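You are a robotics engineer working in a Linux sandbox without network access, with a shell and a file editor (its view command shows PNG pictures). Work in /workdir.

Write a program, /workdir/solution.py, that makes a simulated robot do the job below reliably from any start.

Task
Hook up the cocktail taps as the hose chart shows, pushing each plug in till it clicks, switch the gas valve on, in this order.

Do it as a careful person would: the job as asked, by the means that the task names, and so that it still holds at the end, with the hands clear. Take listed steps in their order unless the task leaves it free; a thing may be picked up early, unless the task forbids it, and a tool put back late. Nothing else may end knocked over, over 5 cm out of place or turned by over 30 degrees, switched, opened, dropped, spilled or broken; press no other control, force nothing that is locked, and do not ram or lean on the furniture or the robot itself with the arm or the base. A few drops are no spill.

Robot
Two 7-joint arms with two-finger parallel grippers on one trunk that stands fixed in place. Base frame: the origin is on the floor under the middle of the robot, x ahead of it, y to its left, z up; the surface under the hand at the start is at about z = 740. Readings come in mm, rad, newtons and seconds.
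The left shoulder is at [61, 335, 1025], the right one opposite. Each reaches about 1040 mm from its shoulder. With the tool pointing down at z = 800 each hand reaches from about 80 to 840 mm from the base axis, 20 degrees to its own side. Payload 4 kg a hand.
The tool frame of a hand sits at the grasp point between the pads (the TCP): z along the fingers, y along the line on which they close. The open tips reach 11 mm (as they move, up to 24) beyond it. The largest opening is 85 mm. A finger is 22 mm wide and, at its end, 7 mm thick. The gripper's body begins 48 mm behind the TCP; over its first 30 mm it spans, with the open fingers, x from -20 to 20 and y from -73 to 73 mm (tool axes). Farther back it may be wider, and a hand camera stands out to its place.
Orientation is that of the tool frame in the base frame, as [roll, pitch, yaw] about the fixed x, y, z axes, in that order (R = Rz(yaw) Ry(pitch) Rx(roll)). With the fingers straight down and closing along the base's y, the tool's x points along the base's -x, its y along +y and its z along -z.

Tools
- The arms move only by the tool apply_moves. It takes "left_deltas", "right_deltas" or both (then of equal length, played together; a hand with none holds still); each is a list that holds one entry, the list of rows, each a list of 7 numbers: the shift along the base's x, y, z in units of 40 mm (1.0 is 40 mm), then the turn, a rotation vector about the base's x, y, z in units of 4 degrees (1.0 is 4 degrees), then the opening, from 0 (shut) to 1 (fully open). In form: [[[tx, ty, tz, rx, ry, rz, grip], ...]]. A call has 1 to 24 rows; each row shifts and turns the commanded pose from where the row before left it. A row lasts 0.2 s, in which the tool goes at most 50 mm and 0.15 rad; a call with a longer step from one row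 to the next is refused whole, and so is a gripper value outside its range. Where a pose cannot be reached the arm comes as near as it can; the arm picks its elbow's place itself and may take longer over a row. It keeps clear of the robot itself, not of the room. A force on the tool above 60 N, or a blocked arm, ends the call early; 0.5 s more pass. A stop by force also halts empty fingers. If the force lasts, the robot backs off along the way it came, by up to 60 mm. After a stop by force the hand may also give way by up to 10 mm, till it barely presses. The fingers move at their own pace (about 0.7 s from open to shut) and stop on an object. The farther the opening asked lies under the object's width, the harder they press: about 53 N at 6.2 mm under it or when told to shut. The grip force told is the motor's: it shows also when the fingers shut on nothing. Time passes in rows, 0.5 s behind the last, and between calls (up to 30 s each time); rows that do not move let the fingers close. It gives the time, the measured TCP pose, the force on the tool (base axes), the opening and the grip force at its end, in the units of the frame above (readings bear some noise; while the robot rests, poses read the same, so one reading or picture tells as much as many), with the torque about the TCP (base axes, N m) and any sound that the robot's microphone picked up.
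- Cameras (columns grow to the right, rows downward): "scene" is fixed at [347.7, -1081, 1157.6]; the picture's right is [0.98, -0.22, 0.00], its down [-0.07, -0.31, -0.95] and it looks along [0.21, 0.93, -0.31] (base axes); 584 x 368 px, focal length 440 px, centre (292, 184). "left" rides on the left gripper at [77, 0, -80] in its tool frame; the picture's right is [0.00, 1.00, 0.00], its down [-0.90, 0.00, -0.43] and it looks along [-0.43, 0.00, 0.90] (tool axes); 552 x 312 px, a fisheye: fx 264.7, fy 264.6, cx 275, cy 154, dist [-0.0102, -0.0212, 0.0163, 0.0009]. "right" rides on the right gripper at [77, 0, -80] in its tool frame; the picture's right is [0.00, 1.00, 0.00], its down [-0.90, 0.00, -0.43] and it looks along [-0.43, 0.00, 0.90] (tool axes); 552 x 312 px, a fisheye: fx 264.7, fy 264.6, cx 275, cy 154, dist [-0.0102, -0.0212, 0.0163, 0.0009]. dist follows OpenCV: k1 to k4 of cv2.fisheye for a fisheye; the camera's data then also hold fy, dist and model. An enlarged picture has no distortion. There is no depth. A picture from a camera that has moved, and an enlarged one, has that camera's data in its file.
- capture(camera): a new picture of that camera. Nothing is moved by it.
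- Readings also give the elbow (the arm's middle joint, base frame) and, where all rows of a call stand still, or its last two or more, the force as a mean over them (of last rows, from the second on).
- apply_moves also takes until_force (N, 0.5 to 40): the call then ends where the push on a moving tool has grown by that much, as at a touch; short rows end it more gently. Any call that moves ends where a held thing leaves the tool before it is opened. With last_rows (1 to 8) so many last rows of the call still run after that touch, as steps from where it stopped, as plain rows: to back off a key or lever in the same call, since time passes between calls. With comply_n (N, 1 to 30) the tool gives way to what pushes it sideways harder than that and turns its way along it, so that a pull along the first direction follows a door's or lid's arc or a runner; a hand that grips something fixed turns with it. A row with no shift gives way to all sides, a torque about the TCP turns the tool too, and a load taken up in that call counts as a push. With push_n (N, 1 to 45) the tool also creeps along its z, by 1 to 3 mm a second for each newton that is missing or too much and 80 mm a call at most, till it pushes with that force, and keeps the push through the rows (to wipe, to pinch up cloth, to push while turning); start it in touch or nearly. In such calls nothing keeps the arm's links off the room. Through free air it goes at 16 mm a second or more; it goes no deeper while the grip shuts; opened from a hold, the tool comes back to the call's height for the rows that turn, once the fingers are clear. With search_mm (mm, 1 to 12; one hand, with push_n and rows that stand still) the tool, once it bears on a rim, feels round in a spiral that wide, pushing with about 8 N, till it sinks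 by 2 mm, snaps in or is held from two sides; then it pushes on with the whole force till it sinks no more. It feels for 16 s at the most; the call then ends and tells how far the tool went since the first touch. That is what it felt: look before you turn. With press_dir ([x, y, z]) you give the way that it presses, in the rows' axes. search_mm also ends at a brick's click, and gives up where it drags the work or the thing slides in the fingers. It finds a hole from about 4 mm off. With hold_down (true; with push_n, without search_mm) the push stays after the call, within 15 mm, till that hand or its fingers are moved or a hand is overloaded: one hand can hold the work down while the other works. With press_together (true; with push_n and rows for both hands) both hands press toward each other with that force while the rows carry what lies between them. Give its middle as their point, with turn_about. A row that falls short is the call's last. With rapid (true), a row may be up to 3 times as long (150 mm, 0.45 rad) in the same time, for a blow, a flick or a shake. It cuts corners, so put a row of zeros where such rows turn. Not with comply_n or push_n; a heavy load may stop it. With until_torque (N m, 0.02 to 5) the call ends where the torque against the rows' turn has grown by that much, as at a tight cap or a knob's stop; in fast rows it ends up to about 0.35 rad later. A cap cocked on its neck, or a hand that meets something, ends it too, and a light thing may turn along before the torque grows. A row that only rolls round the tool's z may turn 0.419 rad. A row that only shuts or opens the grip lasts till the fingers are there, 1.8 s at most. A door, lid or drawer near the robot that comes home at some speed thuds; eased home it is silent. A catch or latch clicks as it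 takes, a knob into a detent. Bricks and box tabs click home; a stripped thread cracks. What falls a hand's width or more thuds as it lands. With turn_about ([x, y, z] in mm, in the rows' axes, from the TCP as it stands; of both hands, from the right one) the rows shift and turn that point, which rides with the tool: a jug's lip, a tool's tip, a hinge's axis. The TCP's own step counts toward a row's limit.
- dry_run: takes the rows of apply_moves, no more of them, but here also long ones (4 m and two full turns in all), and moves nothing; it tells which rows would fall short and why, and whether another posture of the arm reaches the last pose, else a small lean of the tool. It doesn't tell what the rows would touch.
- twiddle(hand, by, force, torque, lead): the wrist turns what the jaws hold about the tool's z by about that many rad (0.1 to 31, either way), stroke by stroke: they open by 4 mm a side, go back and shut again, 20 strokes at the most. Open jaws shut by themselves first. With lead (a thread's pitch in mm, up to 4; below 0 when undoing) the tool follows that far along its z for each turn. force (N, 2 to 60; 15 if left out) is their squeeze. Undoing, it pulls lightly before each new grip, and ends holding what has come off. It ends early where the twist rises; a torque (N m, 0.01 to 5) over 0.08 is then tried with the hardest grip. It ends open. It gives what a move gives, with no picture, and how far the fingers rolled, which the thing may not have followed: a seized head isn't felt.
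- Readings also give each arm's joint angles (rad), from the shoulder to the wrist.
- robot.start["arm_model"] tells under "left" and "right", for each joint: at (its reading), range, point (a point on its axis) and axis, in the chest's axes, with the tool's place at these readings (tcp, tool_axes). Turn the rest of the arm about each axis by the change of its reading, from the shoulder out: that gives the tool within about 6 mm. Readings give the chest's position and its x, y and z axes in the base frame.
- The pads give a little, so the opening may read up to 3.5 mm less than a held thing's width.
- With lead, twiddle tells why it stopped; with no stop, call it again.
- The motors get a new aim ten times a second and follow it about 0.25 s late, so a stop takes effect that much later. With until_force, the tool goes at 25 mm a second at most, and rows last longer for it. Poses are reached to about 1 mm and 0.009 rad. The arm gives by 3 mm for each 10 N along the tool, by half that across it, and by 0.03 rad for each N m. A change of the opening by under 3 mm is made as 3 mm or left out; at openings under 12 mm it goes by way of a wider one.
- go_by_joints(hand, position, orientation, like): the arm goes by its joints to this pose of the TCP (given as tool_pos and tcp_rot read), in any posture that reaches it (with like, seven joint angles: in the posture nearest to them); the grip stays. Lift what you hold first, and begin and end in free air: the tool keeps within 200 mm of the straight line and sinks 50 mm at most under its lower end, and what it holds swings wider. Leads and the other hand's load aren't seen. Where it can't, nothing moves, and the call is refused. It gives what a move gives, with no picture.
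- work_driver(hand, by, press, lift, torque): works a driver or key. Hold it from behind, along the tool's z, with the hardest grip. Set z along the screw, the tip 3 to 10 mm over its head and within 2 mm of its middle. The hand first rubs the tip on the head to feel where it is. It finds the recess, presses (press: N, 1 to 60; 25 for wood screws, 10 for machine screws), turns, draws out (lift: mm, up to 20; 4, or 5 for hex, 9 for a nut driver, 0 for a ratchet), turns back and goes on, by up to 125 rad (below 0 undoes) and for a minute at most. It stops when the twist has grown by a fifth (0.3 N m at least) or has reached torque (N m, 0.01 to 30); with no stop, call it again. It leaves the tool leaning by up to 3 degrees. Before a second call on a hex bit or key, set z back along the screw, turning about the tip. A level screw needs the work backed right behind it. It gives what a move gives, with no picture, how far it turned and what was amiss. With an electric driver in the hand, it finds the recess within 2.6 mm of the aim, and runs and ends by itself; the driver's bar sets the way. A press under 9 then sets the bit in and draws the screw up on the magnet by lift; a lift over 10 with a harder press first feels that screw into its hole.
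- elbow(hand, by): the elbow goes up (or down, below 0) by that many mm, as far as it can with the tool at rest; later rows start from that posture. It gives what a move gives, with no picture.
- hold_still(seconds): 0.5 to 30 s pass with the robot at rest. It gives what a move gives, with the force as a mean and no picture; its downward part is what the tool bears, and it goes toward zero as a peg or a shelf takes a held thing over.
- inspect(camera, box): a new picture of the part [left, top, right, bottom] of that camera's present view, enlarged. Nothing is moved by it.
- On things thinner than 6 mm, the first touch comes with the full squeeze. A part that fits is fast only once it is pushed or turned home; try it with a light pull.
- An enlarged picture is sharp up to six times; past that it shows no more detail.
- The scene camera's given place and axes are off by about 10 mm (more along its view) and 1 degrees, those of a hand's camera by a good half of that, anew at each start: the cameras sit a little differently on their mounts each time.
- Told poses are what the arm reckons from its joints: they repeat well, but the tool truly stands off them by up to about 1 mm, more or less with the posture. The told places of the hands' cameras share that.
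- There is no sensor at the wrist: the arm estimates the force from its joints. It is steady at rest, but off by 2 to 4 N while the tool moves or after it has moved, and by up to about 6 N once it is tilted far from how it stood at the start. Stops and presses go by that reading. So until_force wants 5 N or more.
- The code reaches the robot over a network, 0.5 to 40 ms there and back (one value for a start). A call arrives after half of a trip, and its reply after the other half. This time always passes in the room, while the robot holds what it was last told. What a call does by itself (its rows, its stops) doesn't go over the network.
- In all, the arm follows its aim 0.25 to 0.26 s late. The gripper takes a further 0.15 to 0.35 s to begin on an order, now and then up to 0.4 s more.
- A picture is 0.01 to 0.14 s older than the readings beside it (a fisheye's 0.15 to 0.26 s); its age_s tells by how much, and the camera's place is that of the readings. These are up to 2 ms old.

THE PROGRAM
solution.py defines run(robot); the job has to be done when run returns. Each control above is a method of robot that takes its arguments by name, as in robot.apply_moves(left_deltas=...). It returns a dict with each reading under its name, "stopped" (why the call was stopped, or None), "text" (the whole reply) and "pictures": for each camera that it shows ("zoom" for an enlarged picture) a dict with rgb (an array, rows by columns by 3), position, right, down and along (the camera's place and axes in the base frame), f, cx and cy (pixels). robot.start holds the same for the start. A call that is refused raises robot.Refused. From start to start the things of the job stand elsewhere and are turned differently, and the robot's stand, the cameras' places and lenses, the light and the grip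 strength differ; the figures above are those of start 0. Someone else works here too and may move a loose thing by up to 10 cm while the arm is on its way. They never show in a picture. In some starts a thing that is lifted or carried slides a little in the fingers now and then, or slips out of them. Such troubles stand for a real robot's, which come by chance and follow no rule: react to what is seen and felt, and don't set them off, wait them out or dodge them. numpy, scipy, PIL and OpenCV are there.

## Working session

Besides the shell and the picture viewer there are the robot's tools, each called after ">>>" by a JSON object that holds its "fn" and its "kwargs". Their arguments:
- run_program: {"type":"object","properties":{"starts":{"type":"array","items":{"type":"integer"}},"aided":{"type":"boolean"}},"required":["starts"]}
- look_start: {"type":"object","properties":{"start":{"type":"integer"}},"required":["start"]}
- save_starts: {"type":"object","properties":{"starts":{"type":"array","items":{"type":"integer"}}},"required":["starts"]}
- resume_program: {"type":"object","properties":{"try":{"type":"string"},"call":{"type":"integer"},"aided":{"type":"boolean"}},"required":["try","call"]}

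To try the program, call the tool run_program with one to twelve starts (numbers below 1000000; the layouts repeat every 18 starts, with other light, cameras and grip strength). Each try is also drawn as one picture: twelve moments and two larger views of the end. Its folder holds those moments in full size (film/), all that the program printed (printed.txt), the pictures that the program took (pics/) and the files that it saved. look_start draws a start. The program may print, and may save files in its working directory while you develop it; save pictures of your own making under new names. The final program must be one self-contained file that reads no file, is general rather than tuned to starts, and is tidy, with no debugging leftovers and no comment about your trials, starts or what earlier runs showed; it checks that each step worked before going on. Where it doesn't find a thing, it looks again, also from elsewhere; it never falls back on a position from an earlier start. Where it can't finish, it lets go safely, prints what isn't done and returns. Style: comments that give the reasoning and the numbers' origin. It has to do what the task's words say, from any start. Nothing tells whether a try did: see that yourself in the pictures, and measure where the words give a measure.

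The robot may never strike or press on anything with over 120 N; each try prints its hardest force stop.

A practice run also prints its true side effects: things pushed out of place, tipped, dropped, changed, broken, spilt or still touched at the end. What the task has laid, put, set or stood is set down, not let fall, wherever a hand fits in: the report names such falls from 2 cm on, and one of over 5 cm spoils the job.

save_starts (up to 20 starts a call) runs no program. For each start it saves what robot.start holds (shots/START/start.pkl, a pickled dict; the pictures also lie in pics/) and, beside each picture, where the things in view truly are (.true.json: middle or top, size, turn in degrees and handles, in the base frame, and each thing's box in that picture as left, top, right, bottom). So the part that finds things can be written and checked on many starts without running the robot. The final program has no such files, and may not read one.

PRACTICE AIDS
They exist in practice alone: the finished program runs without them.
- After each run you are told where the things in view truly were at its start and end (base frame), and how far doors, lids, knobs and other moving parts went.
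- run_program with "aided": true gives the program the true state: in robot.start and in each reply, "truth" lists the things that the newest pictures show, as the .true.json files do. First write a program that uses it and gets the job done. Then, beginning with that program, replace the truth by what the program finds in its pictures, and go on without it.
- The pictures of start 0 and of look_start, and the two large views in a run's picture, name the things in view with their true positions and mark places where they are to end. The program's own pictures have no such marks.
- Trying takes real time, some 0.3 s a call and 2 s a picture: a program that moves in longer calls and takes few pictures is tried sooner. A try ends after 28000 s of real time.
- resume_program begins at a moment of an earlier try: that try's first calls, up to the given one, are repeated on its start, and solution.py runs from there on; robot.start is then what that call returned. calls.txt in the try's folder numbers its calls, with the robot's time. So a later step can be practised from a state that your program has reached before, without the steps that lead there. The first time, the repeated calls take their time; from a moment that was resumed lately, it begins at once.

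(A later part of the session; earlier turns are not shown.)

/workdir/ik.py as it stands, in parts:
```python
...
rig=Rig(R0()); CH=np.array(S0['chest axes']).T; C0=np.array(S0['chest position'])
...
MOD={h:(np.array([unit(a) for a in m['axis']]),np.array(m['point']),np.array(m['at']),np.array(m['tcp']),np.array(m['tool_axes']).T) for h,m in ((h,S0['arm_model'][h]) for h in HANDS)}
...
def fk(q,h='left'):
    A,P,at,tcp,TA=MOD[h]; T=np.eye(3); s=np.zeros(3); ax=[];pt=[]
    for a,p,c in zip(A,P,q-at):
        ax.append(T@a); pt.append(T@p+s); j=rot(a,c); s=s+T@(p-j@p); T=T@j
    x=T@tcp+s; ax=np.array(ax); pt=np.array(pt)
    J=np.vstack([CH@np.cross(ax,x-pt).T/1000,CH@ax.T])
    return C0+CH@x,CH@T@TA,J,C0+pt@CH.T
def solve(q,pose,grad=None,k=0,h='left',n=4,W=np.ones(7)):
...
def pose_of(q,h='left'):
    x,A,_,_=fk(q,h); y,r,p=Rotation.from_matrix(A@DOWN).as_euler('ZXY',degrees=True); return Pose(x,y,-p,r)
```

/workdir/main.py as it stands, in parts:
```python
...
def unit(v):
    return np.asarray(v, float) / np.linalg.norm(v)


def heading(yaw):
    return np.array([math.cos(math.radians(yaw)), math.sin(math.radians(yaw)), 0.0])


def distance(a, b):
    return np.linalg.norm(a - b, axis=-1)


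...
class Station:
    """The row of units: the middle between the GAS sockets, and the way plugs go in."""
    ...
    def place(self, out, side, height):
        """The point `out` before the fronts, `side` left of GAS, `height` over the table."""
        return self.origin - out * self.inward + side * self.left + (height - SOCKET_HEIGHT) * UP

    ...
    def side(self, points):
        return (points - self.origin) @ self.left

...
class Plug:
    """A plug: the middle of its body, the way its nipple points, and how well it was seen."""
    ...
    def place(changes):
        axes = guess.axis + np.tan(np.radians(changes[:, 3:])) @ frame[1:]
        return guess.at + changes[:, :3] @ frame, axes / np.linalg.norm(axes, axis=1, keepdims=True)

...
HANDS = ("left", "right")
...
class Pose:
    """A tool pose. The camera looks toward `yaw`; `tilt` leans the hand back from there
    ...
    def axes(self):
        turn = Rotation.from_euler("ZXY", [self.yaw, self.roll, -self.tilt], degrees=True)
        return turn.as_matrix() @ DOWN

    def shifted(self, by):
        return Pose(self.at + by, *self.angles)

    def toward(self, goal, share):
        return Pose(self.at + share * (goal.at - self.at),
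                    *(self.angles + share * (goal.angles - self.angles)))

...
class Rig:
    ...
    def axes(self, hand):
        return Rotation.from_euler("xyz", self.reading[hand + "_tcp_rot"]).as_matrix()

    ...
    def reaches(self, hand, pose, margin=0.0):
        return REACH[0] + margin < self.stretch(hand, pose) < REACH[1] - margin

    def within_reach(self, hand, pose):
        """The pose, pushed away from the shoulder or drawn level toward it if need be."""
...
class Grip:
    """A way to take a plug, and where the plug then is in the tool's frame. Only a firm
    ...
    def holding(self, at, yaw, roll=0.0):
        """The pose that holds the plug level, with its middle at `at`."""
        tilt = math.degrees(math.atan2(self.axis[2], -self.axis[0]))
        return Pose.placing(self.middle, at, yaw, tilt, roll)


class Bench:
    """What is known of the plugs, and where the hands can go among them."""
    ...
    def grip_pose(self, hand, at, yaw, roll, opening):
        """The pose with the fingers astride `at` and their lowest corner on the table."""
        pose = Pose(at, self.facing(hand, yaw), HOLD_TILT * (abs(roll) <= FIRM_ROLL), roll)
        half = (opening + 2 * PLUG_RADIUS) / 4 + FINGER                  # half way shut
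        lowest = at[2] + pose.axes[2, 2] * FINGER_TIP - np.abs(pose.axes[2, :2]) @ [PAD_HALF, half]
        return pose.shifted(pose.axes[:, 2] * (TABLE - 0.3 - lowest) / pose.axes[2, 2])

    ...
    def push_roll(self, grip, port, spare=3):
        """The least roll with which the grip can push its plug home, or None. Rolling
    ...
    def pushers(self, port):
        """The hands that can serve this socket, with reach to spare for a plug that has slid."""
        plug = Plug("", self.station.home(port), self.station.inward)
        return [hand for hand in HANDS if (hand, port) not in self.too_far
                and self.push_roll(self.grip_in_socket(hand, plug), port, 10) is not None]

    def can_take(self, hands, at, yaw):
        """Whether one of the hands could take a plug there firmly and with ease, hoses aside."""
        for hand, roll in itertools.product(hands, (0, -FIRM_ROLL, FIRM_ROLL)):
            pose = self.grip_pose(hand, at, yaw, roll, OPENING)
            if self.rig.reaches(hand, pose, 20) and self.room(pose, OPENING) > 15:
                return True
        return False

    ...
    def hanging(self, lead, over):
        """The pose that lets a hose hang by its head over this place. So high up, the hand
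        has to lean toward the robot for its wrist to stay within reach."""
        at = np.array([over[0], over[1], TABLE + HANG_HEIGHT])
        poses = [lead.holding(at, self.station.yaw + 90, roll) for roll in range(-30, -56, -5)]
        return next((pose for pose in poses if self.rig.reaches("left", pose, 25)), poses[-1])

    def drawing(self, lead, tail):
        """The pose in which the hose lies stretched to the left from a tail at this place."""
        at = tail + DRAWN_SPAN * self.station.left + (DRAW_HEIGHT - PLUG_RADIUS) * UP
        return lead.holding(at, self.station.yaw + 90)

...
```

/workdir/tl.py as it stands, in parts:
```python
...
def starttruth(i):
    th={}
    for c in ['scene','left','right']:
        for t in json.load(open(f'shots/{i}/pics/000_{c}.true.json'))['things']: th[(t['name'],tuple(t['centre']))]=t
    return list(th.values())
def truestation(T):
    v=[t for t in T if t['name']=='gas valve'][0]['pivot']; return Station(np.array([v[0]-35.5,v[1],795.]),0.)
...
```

```bash
cd /workdir && cat ik.py dev.py lg.py; cat mock.py | head -150
```

```text
from tl import *
S0=L('shots/0/start.pkl')
class R0:
    start=S0
rig=Rig(R0()); CH=np.array(S0['chest axes']).T; C0=np.array(S0['chest position'])
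def rot(a,t):
    K=np.array([[0,-a[2],a[1]],[a[2],0,-a[0]],[-a[1],a[0],0]]); return np.eye(3)+np.sin(t)*K+(1-np.cos(t))*K@K
MOD={h:(np.array([unit(a) for a in m['axis']]),np.array(m['point']),np.array(m['at']),np.array(m['tcp']),np.array(m['tool_axes']).T) for h,m in ((h,S0['arm_model'][h]) for h in HANDS)}
RANGE=np.array(S0['arm_model']['left']['range']); MID=RANGE.mean(1); HALF=np.ptp(RANGE,axis=1)/2
def fk(q,h='left'):
    A,P,at,tcp,TA=MOD[h]; T=np.eye(3); s=np.zeros(3); ax=[];pt=[]
    for a,p,c in zip(A,P,q-at):
        ax.append(T@a); pt.append(T@p+s); j=rot(a,c); s=s+T@(p-j@p); T=T@j
    x=T@tcp+s; ax=np.array(ax); pt=np.array(pt)
    J=np.vstack([CH@np.cross(ax,x-pt).T/1000,CH@ax.T])
    return C0+CH@x,CH@T@TA,J,C0+pt@CH.T
def solve(q,pose,grad=None,k=0,h='left',n=4,W=np.ones(7)):
    R=pose.axes
    for i in range(n):
        x,A,J,_=fk(q,h); e=np.r_[(pose.at-x)/1000,Rotation.from_matrix(R@A.T).as_rotvec()]
        w=W.copy()
        for _ in range(3):
            Jw=J*w; P=(Jw.T@np.linalg.inv(J@Jw.T+1e-5*np.eye(6))); d=P@e
            if grad and i==0: d=d-k*(np.eye(7)-P@J)@(w*grad(q))
            bad=((q+d<RANGE[:,0])|(q+d>RANGE[:,1]))&(w>0)
            if not bad.any(): break
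            w[bad]=0
        q=np.clip(q+d,RANGE[:,0],RANGE[:,1])
    return q
def track(q,a,b,step,h='left',**k):
    n=max(math.ceil(max(distance(a.at,b.at)/step,distance(a.angles,b.angles)/7.5)),1)
    for i in range(1,n+1): q=solve(q,rig.within_reach(h,a.toward(b,i/n)),h=h,**k)
    return q
def pose_of(q,h='left'):
    x,A,_,_=fk(q,h); y,r,p=Rotation.from_matrix(A@DOWN).as_euler('ZXY',degrees=True); return Pose(x,y,-p,r)
import re, pickle, time, sys, numpy as np, cv2, traceback
import main
from main import *
def true_plugs(T):
    out=[]; hoses=[t for t in T if 'hose' in t['name']]
    for t in T:
        if 'plug' not in t['name']: continue
        c=np.array(t['centre']); best=(1e9,None,None)
        for k,h in enumerate(hoses):
            if h['name'][0]!=t['name'][0]: continue
            for e in h['corners'][:2]:
                d=abs(np.linalg.norm(c-e)-25.5)
                if d<best[0]: best=(d,np.array(e),tuple(h['centre']))
        if best[0]>3: yaw=None
        else:
            d=c-best[1]; yaw=np.degrees(np.arctan2(d[1],d[0]))
            e=(t['yaw']+90-yaw+90)%180-90
            if abs(e)<4: yaw+=e
        out.append(dict(colour=t['name'].split()[0],c=c,yaw=yaw,hose=best[2]))
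    return out
S={'n':0,'calls':0,'job':None,'depth':0}
LOG=None
def log(*a):
    j=S['job']; t=j.rig.reading['time_s'] if j else 0
    print(f"{t:5.0f} c{S['calls']}"+' '*S['depth'],*a,file=LOG,flush=True)
def fmt(x):
    st=S['job'].station if S['job'] else None
    if isinstance(x,Plug):
        if x.at is None: return f"<{x.colour[0]} ?>"
        o,s=st.out(x.at),st.side(x.at); return f"<{x.colour[0]} {o:.0f},{s:.0f} y{x.yaw:.0f} s{x.score:.2f}>"
    if isinstance(x,Grip): return f"[{x.hand} a{x.along} o{x.opening} {'firm' if x.firm else 'tow'} r{x.pose.roll:.0f} c{x.cost:.0f}]"
    if isinstance(x,TopView): return 'top'
    if isinstance(x,np.ndarray):
        if x.shape==(3,) and st is not None and x[2]>500: return '(%.1f,%.1f,%.1f)'%(st.out(x),st.side(x),x[2]-740)
        return str(x.round(1))
    if isinstance(x,(list,tuple)): return '('+' '.join(fmt(y) for y in x)+')'
    if callable(x): return ''
    if isinstance(x,float): return f'{x:.1f}'
    return str(x)
def hook(robot,save=True):
    """Log what the program does and save every view it takes."""
    global LOG; LOG=open('log.txt','w')
    for name in ('capture','inspect','apply_moves','go_by_joints','hold_still','elbow','dry_run'):
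        def wrapf(f,name):
            def g(**k):
                S['calls']+=1
                try: r=f(**k)
                except robot.Refused as e: log('REFUSED',name,str(e)[:150]); raise
                if 'truth' in r: S['truth']=r['truth']
                extra=[l for l in r['text'].split('\n') if l and not l.startswith(('left_','right_','chest','time_s','stops so far')) and not l.startswith(('left joints allow','right joints allow')) and name not in('capture','inspect')]
                extra=[re.sub(r'; the commanded pose.*|\(the readings are.*?\)','',l).replace('the force on the tool changed by as much as was asked','TOUCH').replace('stopped in row ','r')[:170] for l in extra]
                if extra: log('!',*extra,*[f"{h} F{r[h+'_ft_force']} g{r[h+'_finger_gap']}" for h in HANDS if h+'_deltas' in k])
                if any('reach' in l or 'block' in l or 'short' in l for l in extra): log('  joints',*[np.round(r[h+'_joint angles'],1) for h in HANDS],*[fmt(np.array(r[h+'_tool_pos'])) for h in HANDS])
                return r
            return g
        setattr(robot,name,wrapf(getattr(robot,name),name))
    for name in ('capture','zoom'):
        def wrapv(f):
            def g(self,hand,*a,**k):
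                v=f(self,hand,*a,**k); S['n']+=1
                fr=sys._getframe(1); tag=fr.f_code.co_name
                if tag=='look_down':
                    while tag in('look_down','<listcomp>'): fr=fr.f_back; tag=fr.f_code.co_name
                p=dict(v.picture); p.update(tcp=v.tcp,R=v.tool_axes,mount=self.mount[hand],truth=S.get('truth'),hand=hand,gap=self.gap(hand),time=self.reading['time_s'],station=(S['job'].station.origin,S['job'].station.yaw) if S['job'].station else None)
                ok,buf=cv2.imencode('.jpg',p.pop('rgb'),[1,97]); p['jpg']=buf
                if save: pickle.dump(p,open(f"v{S['n']:03d}_{tag.replace('_','')}_{hand}.pkl",'wb'))
                return v
            return g
        setattr(Rig,name,wrapv(getattr(Rig,name)))
    def trace(cls,name,before=True,after=None):
        f=getattr(cls,name,None)
        if f is None: return
        def g(self,*a,**k):
            if isinstance(self,Job): S['job']=self
            if before: log(name,*map(fmt,a)); S['depth']+=1
            try: r=f(self,*a,**k)
            finally:
                if before: S['depth']-=1
            if after: log(name,'->',after(self,a,r))
            return r
        setattr(cls,name,g)
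    res=lambda s,a,r: fmt(r)
    trace(Job,'find_units',False,lambda s,a,r:s.station); trace(Job,'read_links',False,lambda s,a,r:s.links)
    trace(Job,'calibrate',False,lambda s,a,r:f"{s.station.origin.round(1)} {s.station.yaw:.2f} {[s.rig.mount[h][0].round(1) for h in HANDS]}")
    trace(Job,'survey',False,lambda s,a,r:f"v{S['n']} "+' '.join(map(fmt,s.bench.loose)))
    trace(Job,'choose',False,res); trace(Job,'poise'); trace(Job,'rake'); trace(Job,'hook_up'); trace(Job,'finish')
    trace(Job,'clear_way',False,res)
    trace(Job,'look_closely',False,lambda s,a,r:f"v{S['n']} {fmt(r)} {fmt(a[1])}")
    trace(Job,'descend',False,lambda s,a,r:f"{r:.1f} {fmt(s.rig.at(a[0]))}")
    trace(Job,'close_on',False,lambda s,a,r:f"{fmt(a[0])} {r} gap {s.rig.gap(a[0].hand)}")
    trace(Job,'put_down',False,lambda s,a,r:fmt(a[0].plug))
    def J(s,h): return ''.join(str(np.round(s.rig.reading[h+'_joint angles'],1).tolist()).split())
    trace(Job,'hang',False,lambda s,a,r:f"{r} {fmt(s.held_plug(a[0]).at)} g{s.rig.gap('left')} {J(s,'left')}")
    trace(Job,'lay_down',False,lambda s,a,r:f"v{S['n']} {fmt(r)} {fmt(s.held_plug(a[0]).at)} {J(s,'left')}")
    trace(Job,'watch_tail',False,lambda s,a,r:f"v{S['n']} {fmt(r[0])}")
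    trace(Job,'one_hose',False,res)
    trace(Job,'bring',False,lambda s,a,r:f"{a[0].hand} {fmt(a[1:])} {r} "+' '.join(f"{h[0]}F{s.rig.force(h)}" for h in HANDS))
    trace(Job,'insert',False,lambda s,a,r:f"{a[1]} {r}")
    trace(Job,'sight_held',False,lambda s,a,r:f"v{S['n']} mid {a[0].middle.round(1)} tilt {np.degrees(np.arctan2(a[0].axis[2],-a[0].axis[0])):.1f} gap {s.rig.gap(a[0].hand)} sock {(r-a[1]).round(1)}")
    trace(Job,'push_home',False,lambda s,a,r:f"{r} {fmt(s.held_plug(s.held[a[0]]).at)}")
    for n in ('look_at_port','look_at_valve','turn_valve','check'): trace(Job,n,False,lambda s,a,r:f"v{S['n']} {fmt(a)} {fmt(r)}")
    mv=Rig.move
    def move(self,paths,*a,**k):
        r=mv(self,paths,*a,**k); fr=sys._getframe(1).f_code.co_name
        if not r and not self.reading['stopped']: log('SHORT',fr,*[f"{h} {fmt(self.at(h))} want {fmt(p[-1].at)} {np.round(self.reading[h+'_joint angles'],1).tolist()}" for h,p in paths.items()])
        return r
    Rig.move=move
    sh=Rig.shift
    def shift(self,hand,by,**k):
        r=sh(self,hand,by,**k); j=S['job']
        if sys._getframe(1).f_code.co_name=='one_hose' and 'until_force' in k: log('span %.1f'%distance(*[j.held_plug(g).at for g in j.held.values()]),self.force('right'))
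        return r
    Rig.shift=shift
    g=Job.calibrate
    def calib(self):
        g(self)
        pickle.dump(dict(station=self.station,mount=self.rig.mount,links=self.links,lens=self.rig.lens,shoulder=self.rig.shoulder,start={k:v for k,v in robot.start.items() if k in('arm_model','pictures')}),open('state.pkl','wb'))
    Job.calibrate=calib
def run(robot):
    hook(robot); t=time.time()
    try: main.run(robot)
    except Exception: traceback.print_exc(file=LOG); traceback.print_exc(limit=-2)
    j=S['job']; print('seated',sorted(j.bench.seated) if j.bench else None,'real',round(time.time()-t)); LOG.close()
import sys,re
f=sys.argv[1]; a=float(sys.argv[2]) if len(sys.argv)>2 else 0; b=float(sys.argv[3]) if len(sys.argv)>3 else 1e9
full=len(sys.argv)>4
prev=None; out=[]
for l in open(f if f.endswith('txt') else f'runs/{f}/log.txt'):
    l=l.rstrip(); m=re.match(r'\s*(\d+) c(\d+)',l)
    if m and not a<=int(m[1])<=b: continue
    if not full:
        if re.search(r'clear_way -> False|one_hose -> True|insert -> \d True|descend -> [01]\.|choose -> <|heard: snap|push_home -> True|find_units|read_links|look_at_port',l): continue
        if re.search(r'look_closely -> v\d+ top',l): continue
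        if re.search(r'bring -> .* True',l): continue
        if re.search(r'sight_held',l):
            m2=re.search(r'mid \[ *(\S+) +(\S+) +(\S+) *\] tilt (\S+)',l)
            if abs(float(m2[4])-8)<3 and abs(float(m2[2]))<1: continue
        if re.search(r'! r\d+ \(\w+ hand\): TOUCH',l): continue
        if re.search(r' span 5[5-8]',l): continue
        if re.search(r'   joints |SHORT (pull|shift)|look_at_valve|turn_valve|torque grew|held thing left',l) and 'turn_valve' not in l and not re.search(r'held thing left.*g\d\.',l): continue
        l=re.sub(r'out of reach, approached as far as the arm can: row \d+ \(row \d+: (.*?)( \(1 is|;).*',r'OOR \1',l)
        l=re.sub(r'hang -> True .*','H',l); l=re.sub(r'(lay_down -> v\d+ )\((\d+)\.\d,(-?\d+)\.\d,8\.\d\).*',r'\1\2,\3',l); l=re.sub(r'(turn_valve|calibrate).*',r'\1',l)
        l=re.sub(r' (left|right) F\[.*','',l)
    l=re.sub(r' s0\.[78]\d>','>',l).replace(' -> ',' ').replace('look_closely','lc').replace('a-2.0 o28.0 ','').replace('right','R').replace('left','L').replace(' s0.00','').replace('close_on','cl').replace('watch_tail','wt').replace(' y90>','>').replace(' y-90>','>').replace('True gap','T')
    l=re.sub(r' +',' ',l).strip()
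    if not full: l=re.sub(r'^(\d+) c\d+',r'\1',l); l=re.sub(r'(draw) \([^)]*\)',r'\1',l)
    key=re.sub(r'^\d+ (c\d+ )?(\w+ v\d+)?','',l)
    if key!=prev: out.append(l[:230])
    prev=key
print('\n'.join(out) if full else re.sub(r' \| (\d+ (hook_up|survey))',r'\n\1',' | '.join(out)))
"""Kinematic stand-in for the robot, to exercise the control flow offline."""
import sys, random, traceback, main, dev
from tl import *
class Refused(Exception): pass
class Mock:
    Refused=Refused
    def __init__(s,lay,p,seed):
        s.p=p; s.rnd=random.Random(seed); s.start=L(f'shots/{lay}/start.pkl'); T=starttruth(lay); s.st=truestation(T)
        P=true_plugs(T); s.plugs=[]
        for q in P:
            side=s.st.side(q['c']); yaw=q['yaw'] if q['yaw'] is not None else (90 if side>-340 else -90)
            s.plugs.append(Plug(q['colour'],q['c']-2.5*heading(yaw),heading(yaw),.8))
        s.mate={}; s.seat={}
        for c in('red','white'):
            H=[q for q in s.plugs if q.colour==c and q.axis[1]>0]; Tl=[q for q in s.plugs if q.colour==c and q.axis[1]<0]
            for i,j in zip(*linear_sum_assignment([[abs(distance(a.at,b.at)-545) for b in Tl] for a in H])): s.mate[H[i]]=Tl[j]; s.mate[Tl[j]]=H[i]
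        s.at={h:s.st.place(223,LOOKOUT_SIDES[h],370) for h in HANDS}; s.R={h:DOWN.copy() for h in HANDS}; s.gap={h:85. for h in HANDS}; s.hold={}; s.t=0; s.near=1e9
    def reply(s,stopped=None,text=''):
        r=dict(s.start); r.update(stopped=stopped,text=text,time_s=s.t)
        for h in HANDS: r.update({h+'_tool_pos':s.at[h].copy(),h+'_tcp_rot':Rotation.from_matrix(s.R[h]).as_euler('xyz'),h+'_finger_gap':s.gap[h],h+'_joint angles':[0,1,-1,1,-2,-1,0]})
        return r
    def drop(s,h):
        q=s.hold.pop(h)[0]
        if q not in s.seat: q.at=np.array([*q.at[:2],748.]); q.axis=heading(q.yaw)
    def apply_moves(s,until_force=None,**k):
        rows={h:k[h+'_deltas'][0] for h in HANDS if h+'_deltas' in k}; n={len(r) for r in rows.values()}; assert len(n)==1; n=n.pop(); assert 1<=n<=24; s.t+=.5; text=''
        for i in range(n):
            dt=.2
            for h,r in rows.items():
                d=np.array(r[i][:3])*40; w=np.radians(r[i][3:6])*4; g=r[i][6]*85
                assert np.linalg.norm(d)<=50 and np.linalg.norm(w)<=.15,(d,w)
                if until_force: dt=max(dt,np.linalg.norm(d)/25)
                if h in s.hold and g>0: s.drop(h)
                if g==0 and s.gap[h]>17:
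                    s.gap[h]=0.; tip=s.at[h]+17*s.R[h][:,2]
                    for q in s.plugs:
                        a=(tip-q.at)@q.axis
                        if abs(a)<36 and np.linalg.norm(np.cross(tip-q.at,q.axis))<7 and s.rnd.random()>s.p:
                            s.hold[h]=(q,(q.at-s.at[h])@s.R[h],q.axis@s.R[h]); s.gap[h]=15.5 if abs(a)<16 else 8.; s.seat.pop(q,None); break
                elif g>0: s.gap[h]=g
                s.at[h]=s.at[h]+d; s.R[h]=Rotation.from_rotvec(w).as_matrix()@s.R[h]
                assert s.at[h][2]>755,s.at[h]
                if h in s.hold:
                    q,m,a=s.hold[h]; q.at=s.at[h]+s.R[h]@m; q.axis=s.R[h]@a; o=s.mate[q]; D=distance(q.at,o.at)
                    if s.rnd.random()<s.p/60 and q not in s.seat: s.drop(h); s.gap[h]=0.; return s.reply('left the tool','stopped: held thing left the tool')
                    fixed=o in s.seat or any(x[0] is o for x in s.hold.values())
                    if q.at[2]>740+527 and not fixed: o.at=np.array([*(q.at-79*heading(q.yaw))[:2],748.]); o.axis=-heading(q.yaw)
                    elif D>(563 if fixed else 556):
                        if not fixed: o.at=q.at+unit(o.at-q.at)*556; o.at[2]=748; o.axis=heading(Plug('',0,unit(o.at-q.at)).yaw)
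                        elif until_force and d@(q.at-o.at)>0: return s.reply('touch')
                        elif D>580: print('OVERSTRETCH',D)
                    if s.st.out(q.at)<16.5 and d@s.st.inward>0:
                        port=[p for p in range(10) if distance(s.st.socket(p)-16*s.st.inward,q.at)<4]
                        if port and s.rnd.random()>s.p: s.seat[q]=port[0]; text='heard: snap'
                        s.at[h]=s.at[h]-d
                        return s.reply('touch',text)
            s.t+=dt; D=distance(s.at['left'],s.at['right']); s.near=min(s.near,D)
            if D<330 and dev.LOG and not dev.LOG.closed and i==n-1: dev.log('NEAR',round(D),*map(dev.fmt,s.at.values()))
        return s.reply(None,text)
    def capture(s,**k): pass
    inspect=hold_still=elbow=dry_run=capture
    def go_by_joints(s,**k): return s.reply()
def go(lay,p,seed):
    global M
    M=Mock(lay,p,seed); dev.S['calls']=0
    r=M; main.run(r) if len(eval(sys.argv[1]))>1 else dev.run(r)
    ok=len(M.seat)==10 and all((min(M.seat[q],M.seat[M.mate[q]]),max(M.seat[q],M.seat[M.mate[q]]),q.colour) in LINKS for q in M.seat)
    print(lay,'ok' if ok else 'FAIL',round(M.t),'near',round(M.near))
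LINKS=[(0,2,'red'),(1,4,'red'),(3,6,'white'),(5,9,'white'),(7,8,'white')]
class V0:
    def __init__(s,h): s.hand=h; s.tcp=M.at[h]; s.tool_axes=M.R[h]; s.picture={'rgb':np.zeros((2,2,3),np.uint8)}
class T0(TopView):
    def __init__(s,view,mid,hl,hd,st): s.view,s.mid,s.hl,s.hd=view,mid,hl,hd
    def taken(s,pts): return np.zeros(pts.shape[:-1],bool)
    def plugs(s,c,most,behind): return [Plug(c,q.at.copy(),q.axis.copy(),M.rnd.choice([.8,.8,.65])) for q in M.plugs if q.colour==c and q.at[2]<760 and abs(q.at[1]-s.mid[1])<s.hl and abs(q.at[0]-s.mid[0])<s.hd and M.rnd.random()>M.p]
def fu(s): s.station=M.st; s.rig.reading=M.reply()
def rl(s): s.links=LINKS
Job.find_units=fu; Job.read_links=rl; Job.calibrate=lambda s:None; Rig.zoom=lambda s,h,p:V0(h); main.TopView=T0
main.fit_lying=lambda v,g:Plug(g.colour,g.at,g.axis,.72 if any(distance(q.at,g.at)<5 for q in M.plugs) else .3)
main.fit_held=lambda v,g:Plug(g.colour,g.at,g.axis,.7); main.find_socket=lambda *a:None
main.seated_plug=lambda v,st,port,c:Plug(c,st.socket(port)-(16 if M.rnd.random()>M.p/4 else 21)*st.inward,st.inward,.6)
def fh(v,st): M.v=getattr(M,'v',-90)+90; return st.place(*HANDLE_PLACE),M.v
main.find_handle=fh
def rake(s,h,plug,f=Job.rake):
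    f(s,h,plug)
    if s.bench.rake_pose(h,plug):
        for q in M.plugs:
            if distance(q.at,plug.at)<10: q.at=q.at-55*M.st.inward
Job.rake=rake
import os; os.makedirs('/tmp/mk',exist_ok=True)
if not os.path.exists('/tmp/mk/shots'): os.symlink('/workdir/shots','/tmp/mk/shots')
os.chdir('/tmp/mk')
for lay in eval(sys.argv[1]): go(lay,float(sys.argv[2]),lay+(int(sys.argv[3]) if len(sys.argv)>3 else 0))
```

```bash
cd /workdir && cat tl.py | head -60; cat > x2.py <<'E'
from ik import *
for l in range(18):
    st=truestation(starttruth(l)); print(l,st.origin.round(0),end=' | ')
print()
print(rig.shoulder)
for h in HANDS: print(h,np.round(MOD[h][1],0).tolist(),np.round(MOD[h][0],2).tolist())
E
./py x2.py; grep -n "hang ->\|lay_down ->" runs/016_start14/log.txt runs/016_start16/log.txt runs/016_start7/log.txt runs/016_start13/log.txt| cut -c1-170
```

```text
import pickle, json, glob, time
from main import *
from dev import true_plugs
np.set_printoptions(suppress=True,linewidth=170)
def L(p): return pickle.load(open(p,'rb'))
def R_of(e): return Rotation.from_euler('xyz',e).as_matrix()
NOM=(np.array([77.,0,-80]),np.array([[0,1,0],[-0.9028,0,-0.43],[-0.43,0,0.9028]]).T)
def V(path,mount=None):
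    p=L(path)
    if 'jpg' in p: p['rgb']=cv2.imdecode(p['jpg'],1)
    v=View(p,p['tcp'],p['R'],p.get('mount',NOM) if mount is None else mount); v.truth=p.get('truth'); v.name=path; return v
def startviews(i):
    s=L(f'shots/{i}/start.pkl')
    return [View(s['pictures'][h],np.array(s[h+'_tool_pos']),R_of(s[h+'_tcp_rot']),NOM) for h in('left','right')]
def starttruth(i):
    th={}
    for c in ['scene','left','right']:
        for t in json.load(open(f'shots/{i}/pics/000_{c}.true.json'))['things']: th[(t['name'],tuple(t['centre']))]=t
    return list(th.values())
def truestation(T):
    v=[t for t in T if t['name']=='gas valve'][0]['pivot']; return Station(np.array([v[0]-35.5,v[1],795.]),0.)
def tile(ims,n,path='v/a.png'):
    h=max(i.shape[0] for i in ims); w=max(i.shape[1] for i in ims)
    ims=[np.dstack([i]*3) if i.ndim==2 else i for i in ims]
    ims=[np.pad(np.clip(i,0,255).astype(np.uint8),((0,h-i.shape[0]+2),(0,w-i.shape[1]+2),(0,0))) for i in ims]
    while len(ims)%n: ims.append(ims[0]*0)
    cv2.imwrite(path,np.vstack([np.hstack(ims[k:k+n]) for k in range(0,len(ims),n)])[...,::-1])
def calibrated(run):
    import os
    c=f'{run}/cal.pkl'
    if os.path.exists(c): return L(c)
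    T=L(f'{run}/truth0.pkl'); ts=truestation(T)
    vs=[(f.split('_')[-1][:-4],V(f)) for f in sorted(glob.glob(f'{run}/v*calib*'))]
    told={h:v.picture['mount'] for h,v in vs}; m={}
    st,m0,_=calibrate(vs,ts,told)
    for h in told:
        S=[(v,*s) for hh,v in vs if hh==h for s in sight_sockets(v.remounted(m0[h]),st,5)]
        def un(p): return (told[h][0]+p[:3],Rotation.from_rotvec(p[3:],degrees=True).as_matrix()@told[h][1])
        def res(p): return np.r_[np.ravel([np.cross(ts.socket(k)-v.remounted(un(p)).position,v.remounted(un(p)).ray(px)) for v,k,px in S])/.7,p/([6]*3+[.6]*3)]
        m[h]=un(least_squares(res,np.zeros(6),loss='cauchy').x)
    pickle.dump((T,ts,m),open(c,'wb')); return T,ts,m
def hand_of(f): return f.split('_')[-1][:-4]
def overlay(v,p,crop=None):
    im=v.rgb.copy(); line=p.at-v.position
    rows=np.array([e[0] for e in open_edges(line@p.axis/np.linalg.norm(np.cross(line,p.axis)))],float); side=unit(np.cross(p.axis,line))
    r=rows.reshape(-1,5)
    for u in v.pixel(p.at+r[:,:3]@np.array([p.axis,side,np.cross(p.axis,side)])): cv2.circle(im,tuple(np.rint(u).astype(int)),1,(0,255,0),-1)
    return im
0 [620. 190. 795.] | 1 [620. 240. 795.] | 2 [720. 190. 795.] | 3 [620. 240. 795.] | 4 [670. 240. 795.] | 5 [520. 190. 795.] | 6 [570. 340. 795.] | 7 [570. 290. 795.] | 8 [620. 340. 795.] | 9 [570. 340. 795.] | 10 [620. 190. 795.] | 11 [520. 240. 795.] | 12 [570. 190. 795.] | 13 [670. 290. 795.] | 14 [570. 190. 795.] | 15 [520. 290. 795.] | 16 [570. 290. 795.] | 17 [670. 240. 795.] | 
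{'left': array([  61.16592,  335.32456, 1024.5    ]), 'right': array([  62.33396, -334.77508, 1024.5    ])}
left [[60.0, 330.0, -128.0], [61.0, 335.0, 0.0], [136.0, 322.0, 196.0], [206.0, 298.0, 393.0], [366.0, 164.0, 385.0], [449.0, 99.0, 380.0], [449.0, 98.0, 212.0]] [[0.0, 0.0, -1.0], [0.25, 0.97, 0.0], [0.35, -0.09, 0.93], [0.61, 0.78, -0.15], [0.79, -0.62, -0.05], [0.62, 0.79, 0.0], [0.0, -0.0, -1.0]]
right [[60.0, -330.0, -128.0], [62.0, -335.0, 0.0], [175.0, -288.0, 172.0], [288.0, -232.0, 340.0], [451.0, -363.0, 335.0], [532.0, -431.0, 334.0], [532.0, -431.0, 167.0]] [[0.0, 0.0, 1.0], [-0.43, 0.9, 0.0], [-0.52, -0.25, -0.82], [0.54, 0.64, -0.54], [-0.76, 0.65, 0.01], [0.65, 0.76, -0.0], [-0.0, 0.0, 1.0]]
runs/016_start14/log.txt:12:   94 c38  hang -> True (219.1,0.3,583.8) g15.6 [0.2,-0.1,-0.6,1.1,-2.7,-1.8,-2.2]
runs/016_start14/log.txt:13:  110 c44  lay_down -> v16 (267.0,-87.0,8.0) (267.2,461.2,99.5) [1.5,-0.7,2.0,2.1,-2.1,-0.9,-1.6]
runs/016_start14/log.txt:35:  159 c69  hang -> False (199.8,-104.0,202.3) g15.6 [3.0,-0.7,1.8,1.8,-2.4,-1.4,-3.0]
runs/016_start14/log.txt:45:  170 c75  hang -> False (198.0,-99.6,174.2) g15.6 [3.0,-0.7,1.8,1.8,-2.4,-1.3,-3.0]
runs/016_start14/log.txt:61:  239 c96  hang -> True (213.7,-0.9,585.2) g16.0 [0.1,-0.1,-0.7,1.1,-2.7,-1.8,-2.2]
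runs/016_start14/log.txt:62:  256 c102  lay_down -> v24 (227.0,-111.0,8.0) (226.8,436.8,99.8) [1.6,-0.8,2.0,2.0,-2.1,-1.0,-1.8]
runs/016_start14/log.txt:85:  305 c127  hang -> False (198.7,-104.1,204.4) g16.0 [3.0,-0.7,1.8,1.7,-2.4,-1.4,-3.0]
runs/016_start14/log.txt:95:  315 c133  hang -> False (197.9,-100.2,183.3) g16.0 [3.0,-0.7,1.8,1.8,-2.4,-1.4,-3.0]
runs/016_start14/log.txt:108:  381 c154  hang -> True (221.0,0.6,584.8) g15.6 [0.2,-0.1,-0.6,1.1,-2.7,-1.8,-2.2]
runs/016_start14/log.txt:109:  396 c160  lay_down -> v32 (227.0,-119.0,8.0) (227.2,428.9,99.9) [-0.8,0.4,-0.1,2.0,-2.9,-0.6,-1.1]
runs/016_start14/log.txt:138:  507 c210  hang -> True (139.3,-0.2,584.2) g15.6 [0.2,0.1,-0.6,1.0,-2.6,-1.8,-2.2]
runs/016_start14/log.txt:139:  523 c216  lay_down -> v44 (227.0,-119.0,8.0) (227.2,429.0,100.0) [-0.8,0.4,-0.1,2.0,-2.9,-0.6,-1.1]
runs/016_start14/log.txt:161:  630 c258  hang -> True (198.9,1.3,585.4) g15.1 [0.1,-0.1,-0.7,1.1,-2.7,-1.8,-2.2]
runs/016_start14/log.txt:162:  644 c264  lay_down -> v50 (227.0,-119.0,8.0) (227.6,428.8,100.3) [-0.8,0.4,-0.1,2.0,-2.9,-0.6,-1.1]
runs/016_start14/log.txt:184:  753 c306  hang -> True (201.0,-0.4,584.0) g14.8 [0.1,-0.1,-0.7,1.1,-2.7,-1.8,-2.2]
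runs/016_start14/log.txt:185:  769 c312  lay_down -> v56 (227.0,-119.0,8.0) (227.5,428.9,99.2) [-0.8,0.4,-0.1,2.0,-2.9,-0.6,-1.1]
runs/016_start14/log.txt:215:  910 c371  hang -> True (219.1,-0.3,584.1) g16.0 [0.1,-0.1,-0.7,1.1,-2.7,-1.8,-2.2]
runs/016_start14/log.txt:216:  925 c377  lay_down -> v69 (227.0,-119.0,8.0) (227.5,429.2,99.9) [-0.8,0.4,-0.1,2.0,-2.9,-0.6,-1.1]
runs/016_start14/log.txt:239: 1033 c419  hang -> True (202.2,0.6,585.3) g15.6 [0.1,-0.1,-0.7,1.1,-2.7,-1.8,-2.2]
runs/016_start14/log.txt:240: 1048 c425  lay_down -> v75 (227.0,-119.0,8.0) (227.0,429.4,99.3) [-0.8,0.4,-0.1,2.0,-2.9,-0.6,-1.1]
runs/016_start14/log.txt:262: 1154 c467  hang -> True (201.7,-0.6,585.4) g15.6 [0.1,-0.1,-0.7,1.1,-2.7,-1.8,-2.2]
runs/016_start14/log.txt:263: 1169 c473  lay_down -> v81 (227.0,-119.0,8.0) (227.0,429.4,100.0) [-0.8,0.4,-0.1,2.0,-2.9,-0.6,-1.1]
runs/016_start14/log.txt:300: 1317 c537  hang -> True (155.6,-1.0,584.7) g16.0 [0.3,0.0,-0.4,1.0,-2.7,-1.8,-2.2]
runs/016_start14/log.txt:301: 1332 c543  lay_down -> v97 (107.0,-143.0,8.0) (108.2,405.1,99.0) [-0.7,0.6,-0.3,1.7,-2.8,-0.8,-1.4]
runs/016_start14/log.txt:337: 1465 c606  hang -> True (202.1,119.9,584.4) g15.1 [-0.2,-0.3,-0.3,1.2,-3.0,-1.7,-1.7]
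runs/016_start14/log.txt:338: 1482 c612  lay_down -> v112 (195.0,-103.0,8.0) (195.1,445.3,100.0) [-0.8,0.5,-0.2,1.9,-2.8,-0.7,-1.1]
runs/016_start14/log.txt:367: 1591 c658  hang -> True (218.4,290.3,585.6) g14.8 [-2.1,0.5,-2.5,1.2,-2.6,-1.8,-1.7]
runs/016_start14/log.txt:371: 1612 c665  lay_down -> v122 (147.0,-143.0,8.0) (148.4,256.3,231.0) [-3.1,-0.1,-2.7,2.0,-3.1,-0.9,-1.3]
runs/016_start14/log.txt:386: 1645 c683  hang -> False (150.2,251.6,190.4) g14.8 [-3.0,-0.2,-2.7,2.1,-3.0,-0.7,-1.4]
runs/016_start14/log.txt:396: 1657 c690  hang -> False (157.8,195.7,100.3) g14.8 [-2.9,-0.4,-2.8,2.2,-3.0,-0.6,-1.6]
runs/016_start14/log.txt:405: 1720 c714  hang -> True (140.9,289.6,584.7) g14.8 [-1.9,0.3,-2.0,1.1,-2.7,-1.6,-1.5]
runs/016_start14/log.txt:406: 1743 c721  lay_down -> v134 (259.0,-135.0,8.0) (258.9,413.1,100.6) [-1.6,1.2,-1.8,2.1,-1.8,-1.6,-2.1]
runs/016_start16/log.txt:12:  101 c42  hang -> True (218.9,1.1,584.0) g15.9 [-0.1,-0.3,-0.3,1.2,-3.0,-1.7,-1.8]
runs/016_start16/log.txt:13:  119 c48  lay_down -> v20 (259.0,-202.1,7.9) (259.1,345.9,99.5) [1.5,-0.7,2.0,2.1,-2.1,-0.9,-1.7]
runs/016_start16/log.txt:40:  184 c83  hang -> False (199.4,-201.2,202.1) g15.9 [3.0,-0.7,1.8,1.7,-2.4,-1.4,-3.0]
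runs/016_start16/log.txt:50:  194 c89  hang -> False (197.7,-195.8,181.7) g15.9 [3.0,-0.7,1.8,1.8,-2.4,-1.4,-3.0]
runs/016_start16/log.txt:62:  268 c115  hang -> True (219.5,-0.1,584.2) g15.7 [-0.1,-0.3,-0.3,1.2,-3.0,-1.7,-1.8]
runs/016_start16/log.txt:63:  286 c121  lay_down -> v35 (259.0,-202.1,7.9) (258.5,345.6,99.5) [1.5,-0.7,2.0,2.1,-2.1,-0.9,-1.7]
runs/016_start16/log.txt:86:  334 c147  hang -> False (198.9,-203.3,202.4) g15.1 [3.0,-0.7,1.8,1.8,-2.4,-1.4,-3.0]
runs/016_start16/log.txt:96:  344 c153  hang -> False (197.3,-199.2,181.0) g15.1 [3.0,-0.7,1.8,1.8,-2.4,-1.4,-3.0]
runs/016_start16/log.txt:109:  412 c180  hang -> True (209.5,1.4,584.1) g15.9 [-0.2,-0.3,-0.4,1.2,-3.0,-1.7,-1.8]
runs/016_start16/log.txt:110:  427 c186  lay_down -> v51 (195.0,-202.1,7.9) (194.8,345.7,99.4) [-0.8,0.5,-0.2,1.9,-2.8,-0.7,-1.1]
runs/016_start16/log.txt:171:  686 c340  hang -> True (139.3,-1.2,584.8) g15.9 [-1.2,0.2,-2.1,1.1,-2.4,-1.8,-2.1]
runs/016_start16/log.txt:172:  702 c346  lay_down -> v133 (195.0,-202.1,7.9) (195.2,345.8,99.5) [-1.4,1.3,-1.7,1.9,-1.7,-1.7,-2.0]
runs/016_start16/log.txt:258: 1087 c572  hang -> True (218.5,-0.3,583.7) g15.9 [0.0,-0.3,-0.3,1.2,-2.9,-1.7,-1.8]
runs/016_start16/log.txt:259: 1103 c578  lay_down -> v250 (195.0,-202.1,7.9) (195.0,346.2,99.9) [-0.8,0.5,-0.2,1.9,-2.8,-0.7,-1.1]
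runs/016_start16/log.txt:295: 1247 c643  hang -> True (147.4,120.8,586.2) g14.8 [-0.1,-0.2,0.0,1.2,-3.1,-1.6,-1.4]
runs/016_start16/log.txt:296: 1266 c649  lay_down -> v269 (211.0,-186.1,7.9) (210.3,361.7,99.2) [-0.9,0.5,-0.2,1.9,-2.8,-0.7,-1.1]
runs/016_start16/log.txt:325: 1377 c697  hang -> True (140.6,290.0,584.9) g15.7 [-1.8,0.3,-1.7,1.0,-2.8,-1.6,-1.3]
runs/016_start16/log.txt:326: 1398 c704  lay_down -> v280 (259.0,-202.1,7.9) (258.2,346.3,100.1) [-1.6,1.2,-1.7,2.1,-1.8,-1.6,-2.0]
runs/016_start7/log.txt:12:   93 c38  hang -> True (221.3,0.2,585.7) g16.1 [-0.0,-0.3,-0.3,1.2,-3.0,-1.7,-1.8]
runs/016_start7/log.txt:13:  109 c44  lay_down -> v16 (107.0,-194.5,8.1) (108.1,353.3,99.7) [-0.7,0.6,-0.2,1.7,-2.8,-0.8,-1.3]
runs/016_start7/log.txt:40:  215 c90  hang -> True (219.8,0.2,584.7) g15.6 [-0.1,-0.3,-0.3,1.2,-3.0,-1.7,-1.8]
runs/016_start7/log.txt:41:  231 c96  lay_down -> v26 (107.0,-194.5,8.1) (105.8,352.5,100.0) [-0.8,0.6,-0.3,1.6,-2.8,-0.8,-1.3]
runs/016_start7/log.txt:77:  382 c158  hang -> True (219.1,-0.5,584.5) g16.1 [-0.1,-0.3,-0.4,1.2,-3.0,-1.7,-1.8]
runs/016_start7/log.txt:78:  398 c164  lay_down -> v41 (219.0,-210.5,8.1) (219.4,337.6,101.1) [-0.8,0.5,-0.2,2.0,-2.8,-0.6,-1.1]
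runs/016_start7/log.txt:107:  504 c213  hang -> True (180.9,119.4,584.6) g16.1 [-0.1,-0.2,0.1,1.2,-3.1,-1.6,-1.4]
runs/016_start7/log.txt:108:  525 c219  lay_down -> v52 (211.0,-186.5,8.1) (211.6,360.6,99.1) [1.6,-0.8,2.0,2.0,-2.1,-1.0,-1.7]
runs/016_start7/log.txt:138:  644 c269  hang -> True (140.9,290.0,584.6) g15.6 [-1.8,0.3,-1.7,1.0,-2.8,-1.6,-1.3]
runs/016_start7/log.txt:139:  666 c276  lay_down -> v63 (251.0,-210.5,8.1) (252.4,337.2,99.8) [-1.6,1.3,-1.7,2.1,-1.8,-1.6,-2.0]
runs/016_start13/log.txt:19:  132 c53  hang -> True (219.4,0.7,584.4) g16.1 [-0.2,-0.1,-0.5,1.1,-2.9,-1.6,-1.8]
runs/016_start13/log.txt:20:  148 c59  lay_down -> v21 (235.0,-202.9,8.0) (235.4,345.2,99.6) [-0.8,0.6,-0.3,1.8,-2.7,-0.8,-1.3]
runs/016_start13/log.txt:53:  272 c119  hang -> True (161.2,-1.0,583.7) g16.1 [-0.1,0.1,-0.5,0.9,-2.8,-1.7,-1.9]
runs/016_start13/log.txt:54:  288 c125  lay_down -> v36 (235.0,-202.9,8.0) (236.3,345.2,100.1) [-0.8,0.6,-0.3,1.8,-2.8,-0.8,-1.3]
runs/016_start13/log.txt:87:  427 c187  hang -> True (221.4,0.5,584.7) g14.7 [-0.3,-0.1,-0.6,1.1,-2.9,-1.6,-1.8]
runs/016_start13/log.txt:88:  442 c193  lay_down -> v50 (235.0,-202.9,8.0) (236.3,344.9,99.8) [-0.8,0.6,-0.3,1.8,-2.8,-0.8,-1.3]
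runs/016_start13/log.txt:121:  571 c251  hang -> True (185.8,120.3,586.6) g16.1 [-0.1,-0.0,0.0,1.0,-3.1,-1.6,-1.4]
runs/016_start13/log.txt:122:  589 c257  lay_down -> v62 (211.0,-186.9,8.0) (211.4,361.6,100.3) [-0.8,0.6,-0.3,1.6,-2.7,-0.8,-1.3]
runs/016_start13/log.txt:152:  704 c309  hang -> True (139.2,289.8,585.5) g16.1 [-1.3,0.4,-1.3,0.9,-2.7,-1.5,-1.4]
runs/016_start13/log.txt:153:  726 c316  lay_down -> v76 (251.0,-210.9,8.0) (252.2,336.8,100.1) [-1.3,0.9,-1.2,1.8,-2.1,-1.2,-1.8]
```

```bash
cd /workdir && nproc && cat > x3.py <<'E'
from ik import *
import sys, multiprocessing as mp
G=dict(grad=lambda q:((q-MID)/HALF)**7/HALF,k=0.2,n=2)
WORK=np.array([-0.9,0.35,-1.0,1.6,-2.8,-1.35,-0.4])
class T:
    def __init__(s,q,k=.2): s.q=q; s.p=pose_of(q); s.worst=0; s.log=[]; s.k=k; s.j2=9; s.j6=0
    def go(s,b,step=44,tag=''):
        a=s.p; n=max(math.ceil(max(distance(a.at,b.at)/step,distance(a.angles,b.angles)/7.5)),1)
        for i in range(1,n+1):
            w=rig.within_reach('left',a.toward(b,i/n)); s.q=solve(s.q,w,**{**G,'k':s.k}); x,A,_,_=fk(s.q)
            e=distance(x,w.at)+100*Rotation.from_matrix(A@w.axes.T).magnitude(); s.worst=max(s.worst,e); s.j2=min(s.j2,s.q[1]); s.j6=max(s.j6,abs(s.q[5]))
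        s.p=w; s.log.append((tag,s.q.round(1).tolist(),round(s.worst)))
def seq(x0,vy,hose,head,spot,hanging,hangat,drawing,k=.2):
    st=Station(np.array([x0,vy,795.]),0.); b=Bench(rig,st); t=T(WORK.copy(),k)
    t.go(Pose(st.place(223,-80,370),0)); pl=Plug('',st.place(*head,8),heading(90))
    t.go(Pose(st.place(head[0],head[1]+32,165),90)); g=Grip('left',pl,b.grip_pose('left',pl.at,90,0,28)); t.go(g.pose,10,'grip')
    port=[5,7,3,1,0][hose]; side=[0,0,0,120,290][hose]
    out=hangat(st,head[0])
    t.go(g.holding(st.place(out,max(side,head[1]),100),90),20,'drawn'); t.go(hanging(b,g,st.place(out,side,0)),20,'hang')
    over=hanging(b,g,spot+[0,50,0]); t.go(over,15,'over'); d=drawing(b,g,spot)
    t.go(over.shifted(25*unit((d.at-over.at)*[1,1,0])-65*UP),22); t.go(d,22,'laid')
    goal=PORT_SIDES[[9,8,6,4,2][hose]]; s=st.side(spot)
    for o,sd in ((st.out(t.p.at),s+505),(200,(s+goal)/2+460),(200,goal+400)): t.go(g.holding(st.place(o,sd,190),90),22)
    t.log[-1]=('along',)+t.log[-1][1:]
    if 'left' in b.pushers(port): t.go(g.holding(st.place(62,PORT_SIDES[port],55),0,b.push_roll(g,port) or 0),22,'port')
    return t
def old_h(b,g,o): return b.hanging(g,o)
def old_d(b,g,s): return b.drawing(g,s)
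def old_a(st,out): return np.clip(out,140,220)
if __name__=='__main__':
    for a in ((570,190,0,(219,-50),np.array([303,103,748.])),(570,190,0,(219,-50),np.array([343,71,748.])),(570,190,4,(219,50),np.array([423,47,748.])),(570,290,3,(180,0),np.array([359,103,748.]))):
        t=seq(*a,old_h,old_a,old_d); print([l for l in t.log if l[0] in('hang','laid','along')])
E
time ./py x3.py
```

```text
2
[('hang', [0.0, -0.1, -0.7, 1.1, -2.8, -1.8, -2.2], 0), ('laid', [1.7, -0.5, 2.4, 2.1, -2.4, -0.7, -1.3], 1), ('along', [3.0, -0.7, 1.8, 1.7, -2.5, -1.4, -2.9], 197)]
[('hang', [0.0, -0.1, -0.7, 1.1, -2.8, -1.8, -2.2], 0), ('laid', [1.8, -0.5, 2.4, 2.1, -2.4, -0.7, -1.5], 33), ('along', [3.0, -0.6, 1.8, 1.7, -2.5, -1.4, -2.9], 207)]
[('hang', [-2.5, 0.4, -2.5, 1.2, -2.8, -1.7, -1.5], 0), ('laid', [-3.0, -0.2, -2.5, 2.1, -3.0, -0.8, -1.2], 149), ('along', [-3.0, -0.1, -2.6, 2.1, -3.0, -0.9, -1.3], 149)]
[('hang', [-2.1, 0.3, -2.5, 1.2, -2.6, -1.7, -1.8], 0), ('laid', [-1.5, 1.0, -1.4, 1.9, -2.0, -1.3, -1.8], 0), ('along', [-1.1, 0.6, -1.5, 2.0, -2.4, -1.2, -2.4], 0)]
real	0m1.486s
user	0m1.389s
sys	0m0.120s
```

```bash
cd /workdir && cat > x4.py <<'E'
from x3 import *
DEAD=rig.shoulder['left']+420*UP
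def clear(p): return distance(rig.arm('left',p),420*UP)
def mk(minroll=15,X=430,margin=15):
    def h(b,g,o):
        at=np.array([o[0],o[1],TABLE+HANG_HEIGHT]); ps=[g.holding(at,90,r) for r in range(-minroll,-56,-5)]
        return next((p for p in ps if rig.reaches('left',p,margin)),ps[-1])
    def a(st,out): return min(np.clip(out,140,220),st.origin[0]-X)
    def d(b,g,s):
        dx=max(X-s[0],0); return g.holding(s+[dx,math.sqrt(548**2-dx**2),92],90-math.degrees(math.asin(dx/548)))
    return h,a,d
def case(a):
    seed,par=a; r=np.random.default_rng(seed); h,ha,d=mk(*par)
    x0=r.choice([520,520,570,570,620,670,720]); vy=r.choice([190,240,290,340]); hose=r.integers(5)
    st=Station(np.array([x0,vy,795.]),0.); b=Bench(rig,st)
    for _ in range(100):
        head=(r.uniform(60,300),r.uniform(-150,120)); spot=np.array([x0-r.uniform(100,270),r.uniform(40,200),748])
        g=Grip('left',Plug('',st.place(*head,8),heading(90)),b.grip_pose('left',st.place(*head,8),90,0,28))
        if rig.reaches('left',g.pose,3) and all(b.can_take(['right'],spot,-90+u) for u in(-12,12)) and rig.reaches('left',h(b,g,spot+[0,50,0]),10) and rig.reaches('left',d(b,g,spot),10): break
    else: return None
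    t=seq(x0,vy,hose,head,spot,h,ha,d,r.choice([.1,.2,.3]))
    return dict(x0=x0,vy=vy,hose=hose,head=np.round(head),spot=spot.round(),clear=clear(h(b,g,spot+[0,50,0])),worst=t.worst,j2=t.j2,j6=t.j6,log=t.log)
if __name__=='__main__':
  for par in eval(sys.argv[1]):
    with mp.Pool(2) as p: R=[r for r in p.map(case,[(s,par) for s in range(120)]) if r]
    bad=[r for r in R if r['worst']>8]; print(par,len(R),'bad',len(bad),'j6max',max(r['j6'] for r in R).round(2),'minj2',min(r['j2'] for r in R).round(2))
    for r in bad[:int(sys.argv[2])]:
        f=next(l for l in r['log'] if l[2]>8); print('  ',r['x0'],r['vy'],r['hose'],r['head'],r['spot'][:2],round(r['clear']),f)
E
time ./py x4.py "[(30,0,25),(15,430,15),(20,430,15)]" 10
```

```text
(30, 0, 25) 120 bad 27 j6max 2.04 minj2 -1.87
   670 340 4 [ 294. -128.] [467. 100.] 372 ('laid', [-2.4, -0.0, -1.9, 2.1, -3.0, -0.9, -1.0], 248)
   620 240 4 [ 105. -102.] [461.  77.] 383 ('laid', [-2.7, -0.1, -2.1, 2.1, -3.0, -0.9, -1.1], 220)
   720 340 4 [256. -40.] [532.  59.] 400 ('laid', [-2.9, -0.4, -2.7, 1.9, -3.0, -0.8, -1.4], 197)
   570 340 1 [ 230. -126.] [363. 197.] 251 ('along', [3.0, -0.6, 1.9, 1.8, -2.5, -1.3, -2.9], 18)
   570 240 3 [198. -13.] [374. 131.] 297 ('laid', [1.8, -0.7, 2.3, 1.8, -2.3, -0.9, -1.5], 14)
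   570 190 4 [112. -51.] [470.  71.] 372 ('laid', [-2.7, -0.1, -2.1, 2.1, -3.0, -0.9, -1.1], 226)
   520 290 1 [ 89. -63.] [262. 166.] 233 ('along', [3.0, -0.6, 1.8, 1.9, -2.5, -1.3, -3.0], 56)
   520 190 0 [118.  26.] [338. 166.] 257 ('along', [3.0, -0.6, 1.7, 1.8, -2.5, -1.4, -3.0], 194)
   570 190 2 [275. -41.] [354. 122.] 294 ('port', [3.1, -1.3, 1.6, 1.7, -1.7, -1.5, -1.6], 62)
   570 290 0 [ 286. -134.] [353. 188.] 251 ('along', [3.0, -0.7, 1.8, 1.7, -2.4, -1.4, -2.9], 115)
(15, 430, 15) 120 bad 34 j6max 2.04 minj2 -1.51
   670 340 4 [ 294. -128.] [467. 100.] 372 ('laid', [-2.4, -0.0, -1.9, 2.1, -3.0, -0.9, -1.0], 248)
   570 290 2 [149. -49.] [302. 141.] 312 ('over', [-0.7, -0.1, -1.3, 1.0, -2.9, -2.0, -2.1], 51)
   520 340 3 [ 239. -133.] [310. 158.] 307 ('over', [-0.8, -0.1, -1.2, 1.0, -3.0, -2.0, -2.0], 9)
   570 340 1 [ 230. -126.] [363. 197.] 320 ('port', [3.0, -0.9, 1.6, 2.0, -2.2, -1.5, -2.1], 420)
   520 290 2 [  91. -119.] [309. 177.] 296 ('over', [-0.5, -0.1, -1.0, 1.0, -3.0, -2.0, -2.0], 13)Traceback (most recent call last):
  File "/workdir/x4.py", line 28, in <module>
    f=next(l for l in r['log'] if l[2]>8); print('  ',r['x0'],r['vy'],r['hose'],r['head'],r['spot'][:2],round(r['clear']),f)
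StopIteration

real	0m29.112s
user	0m55.874s
sys	0m0.156s
```

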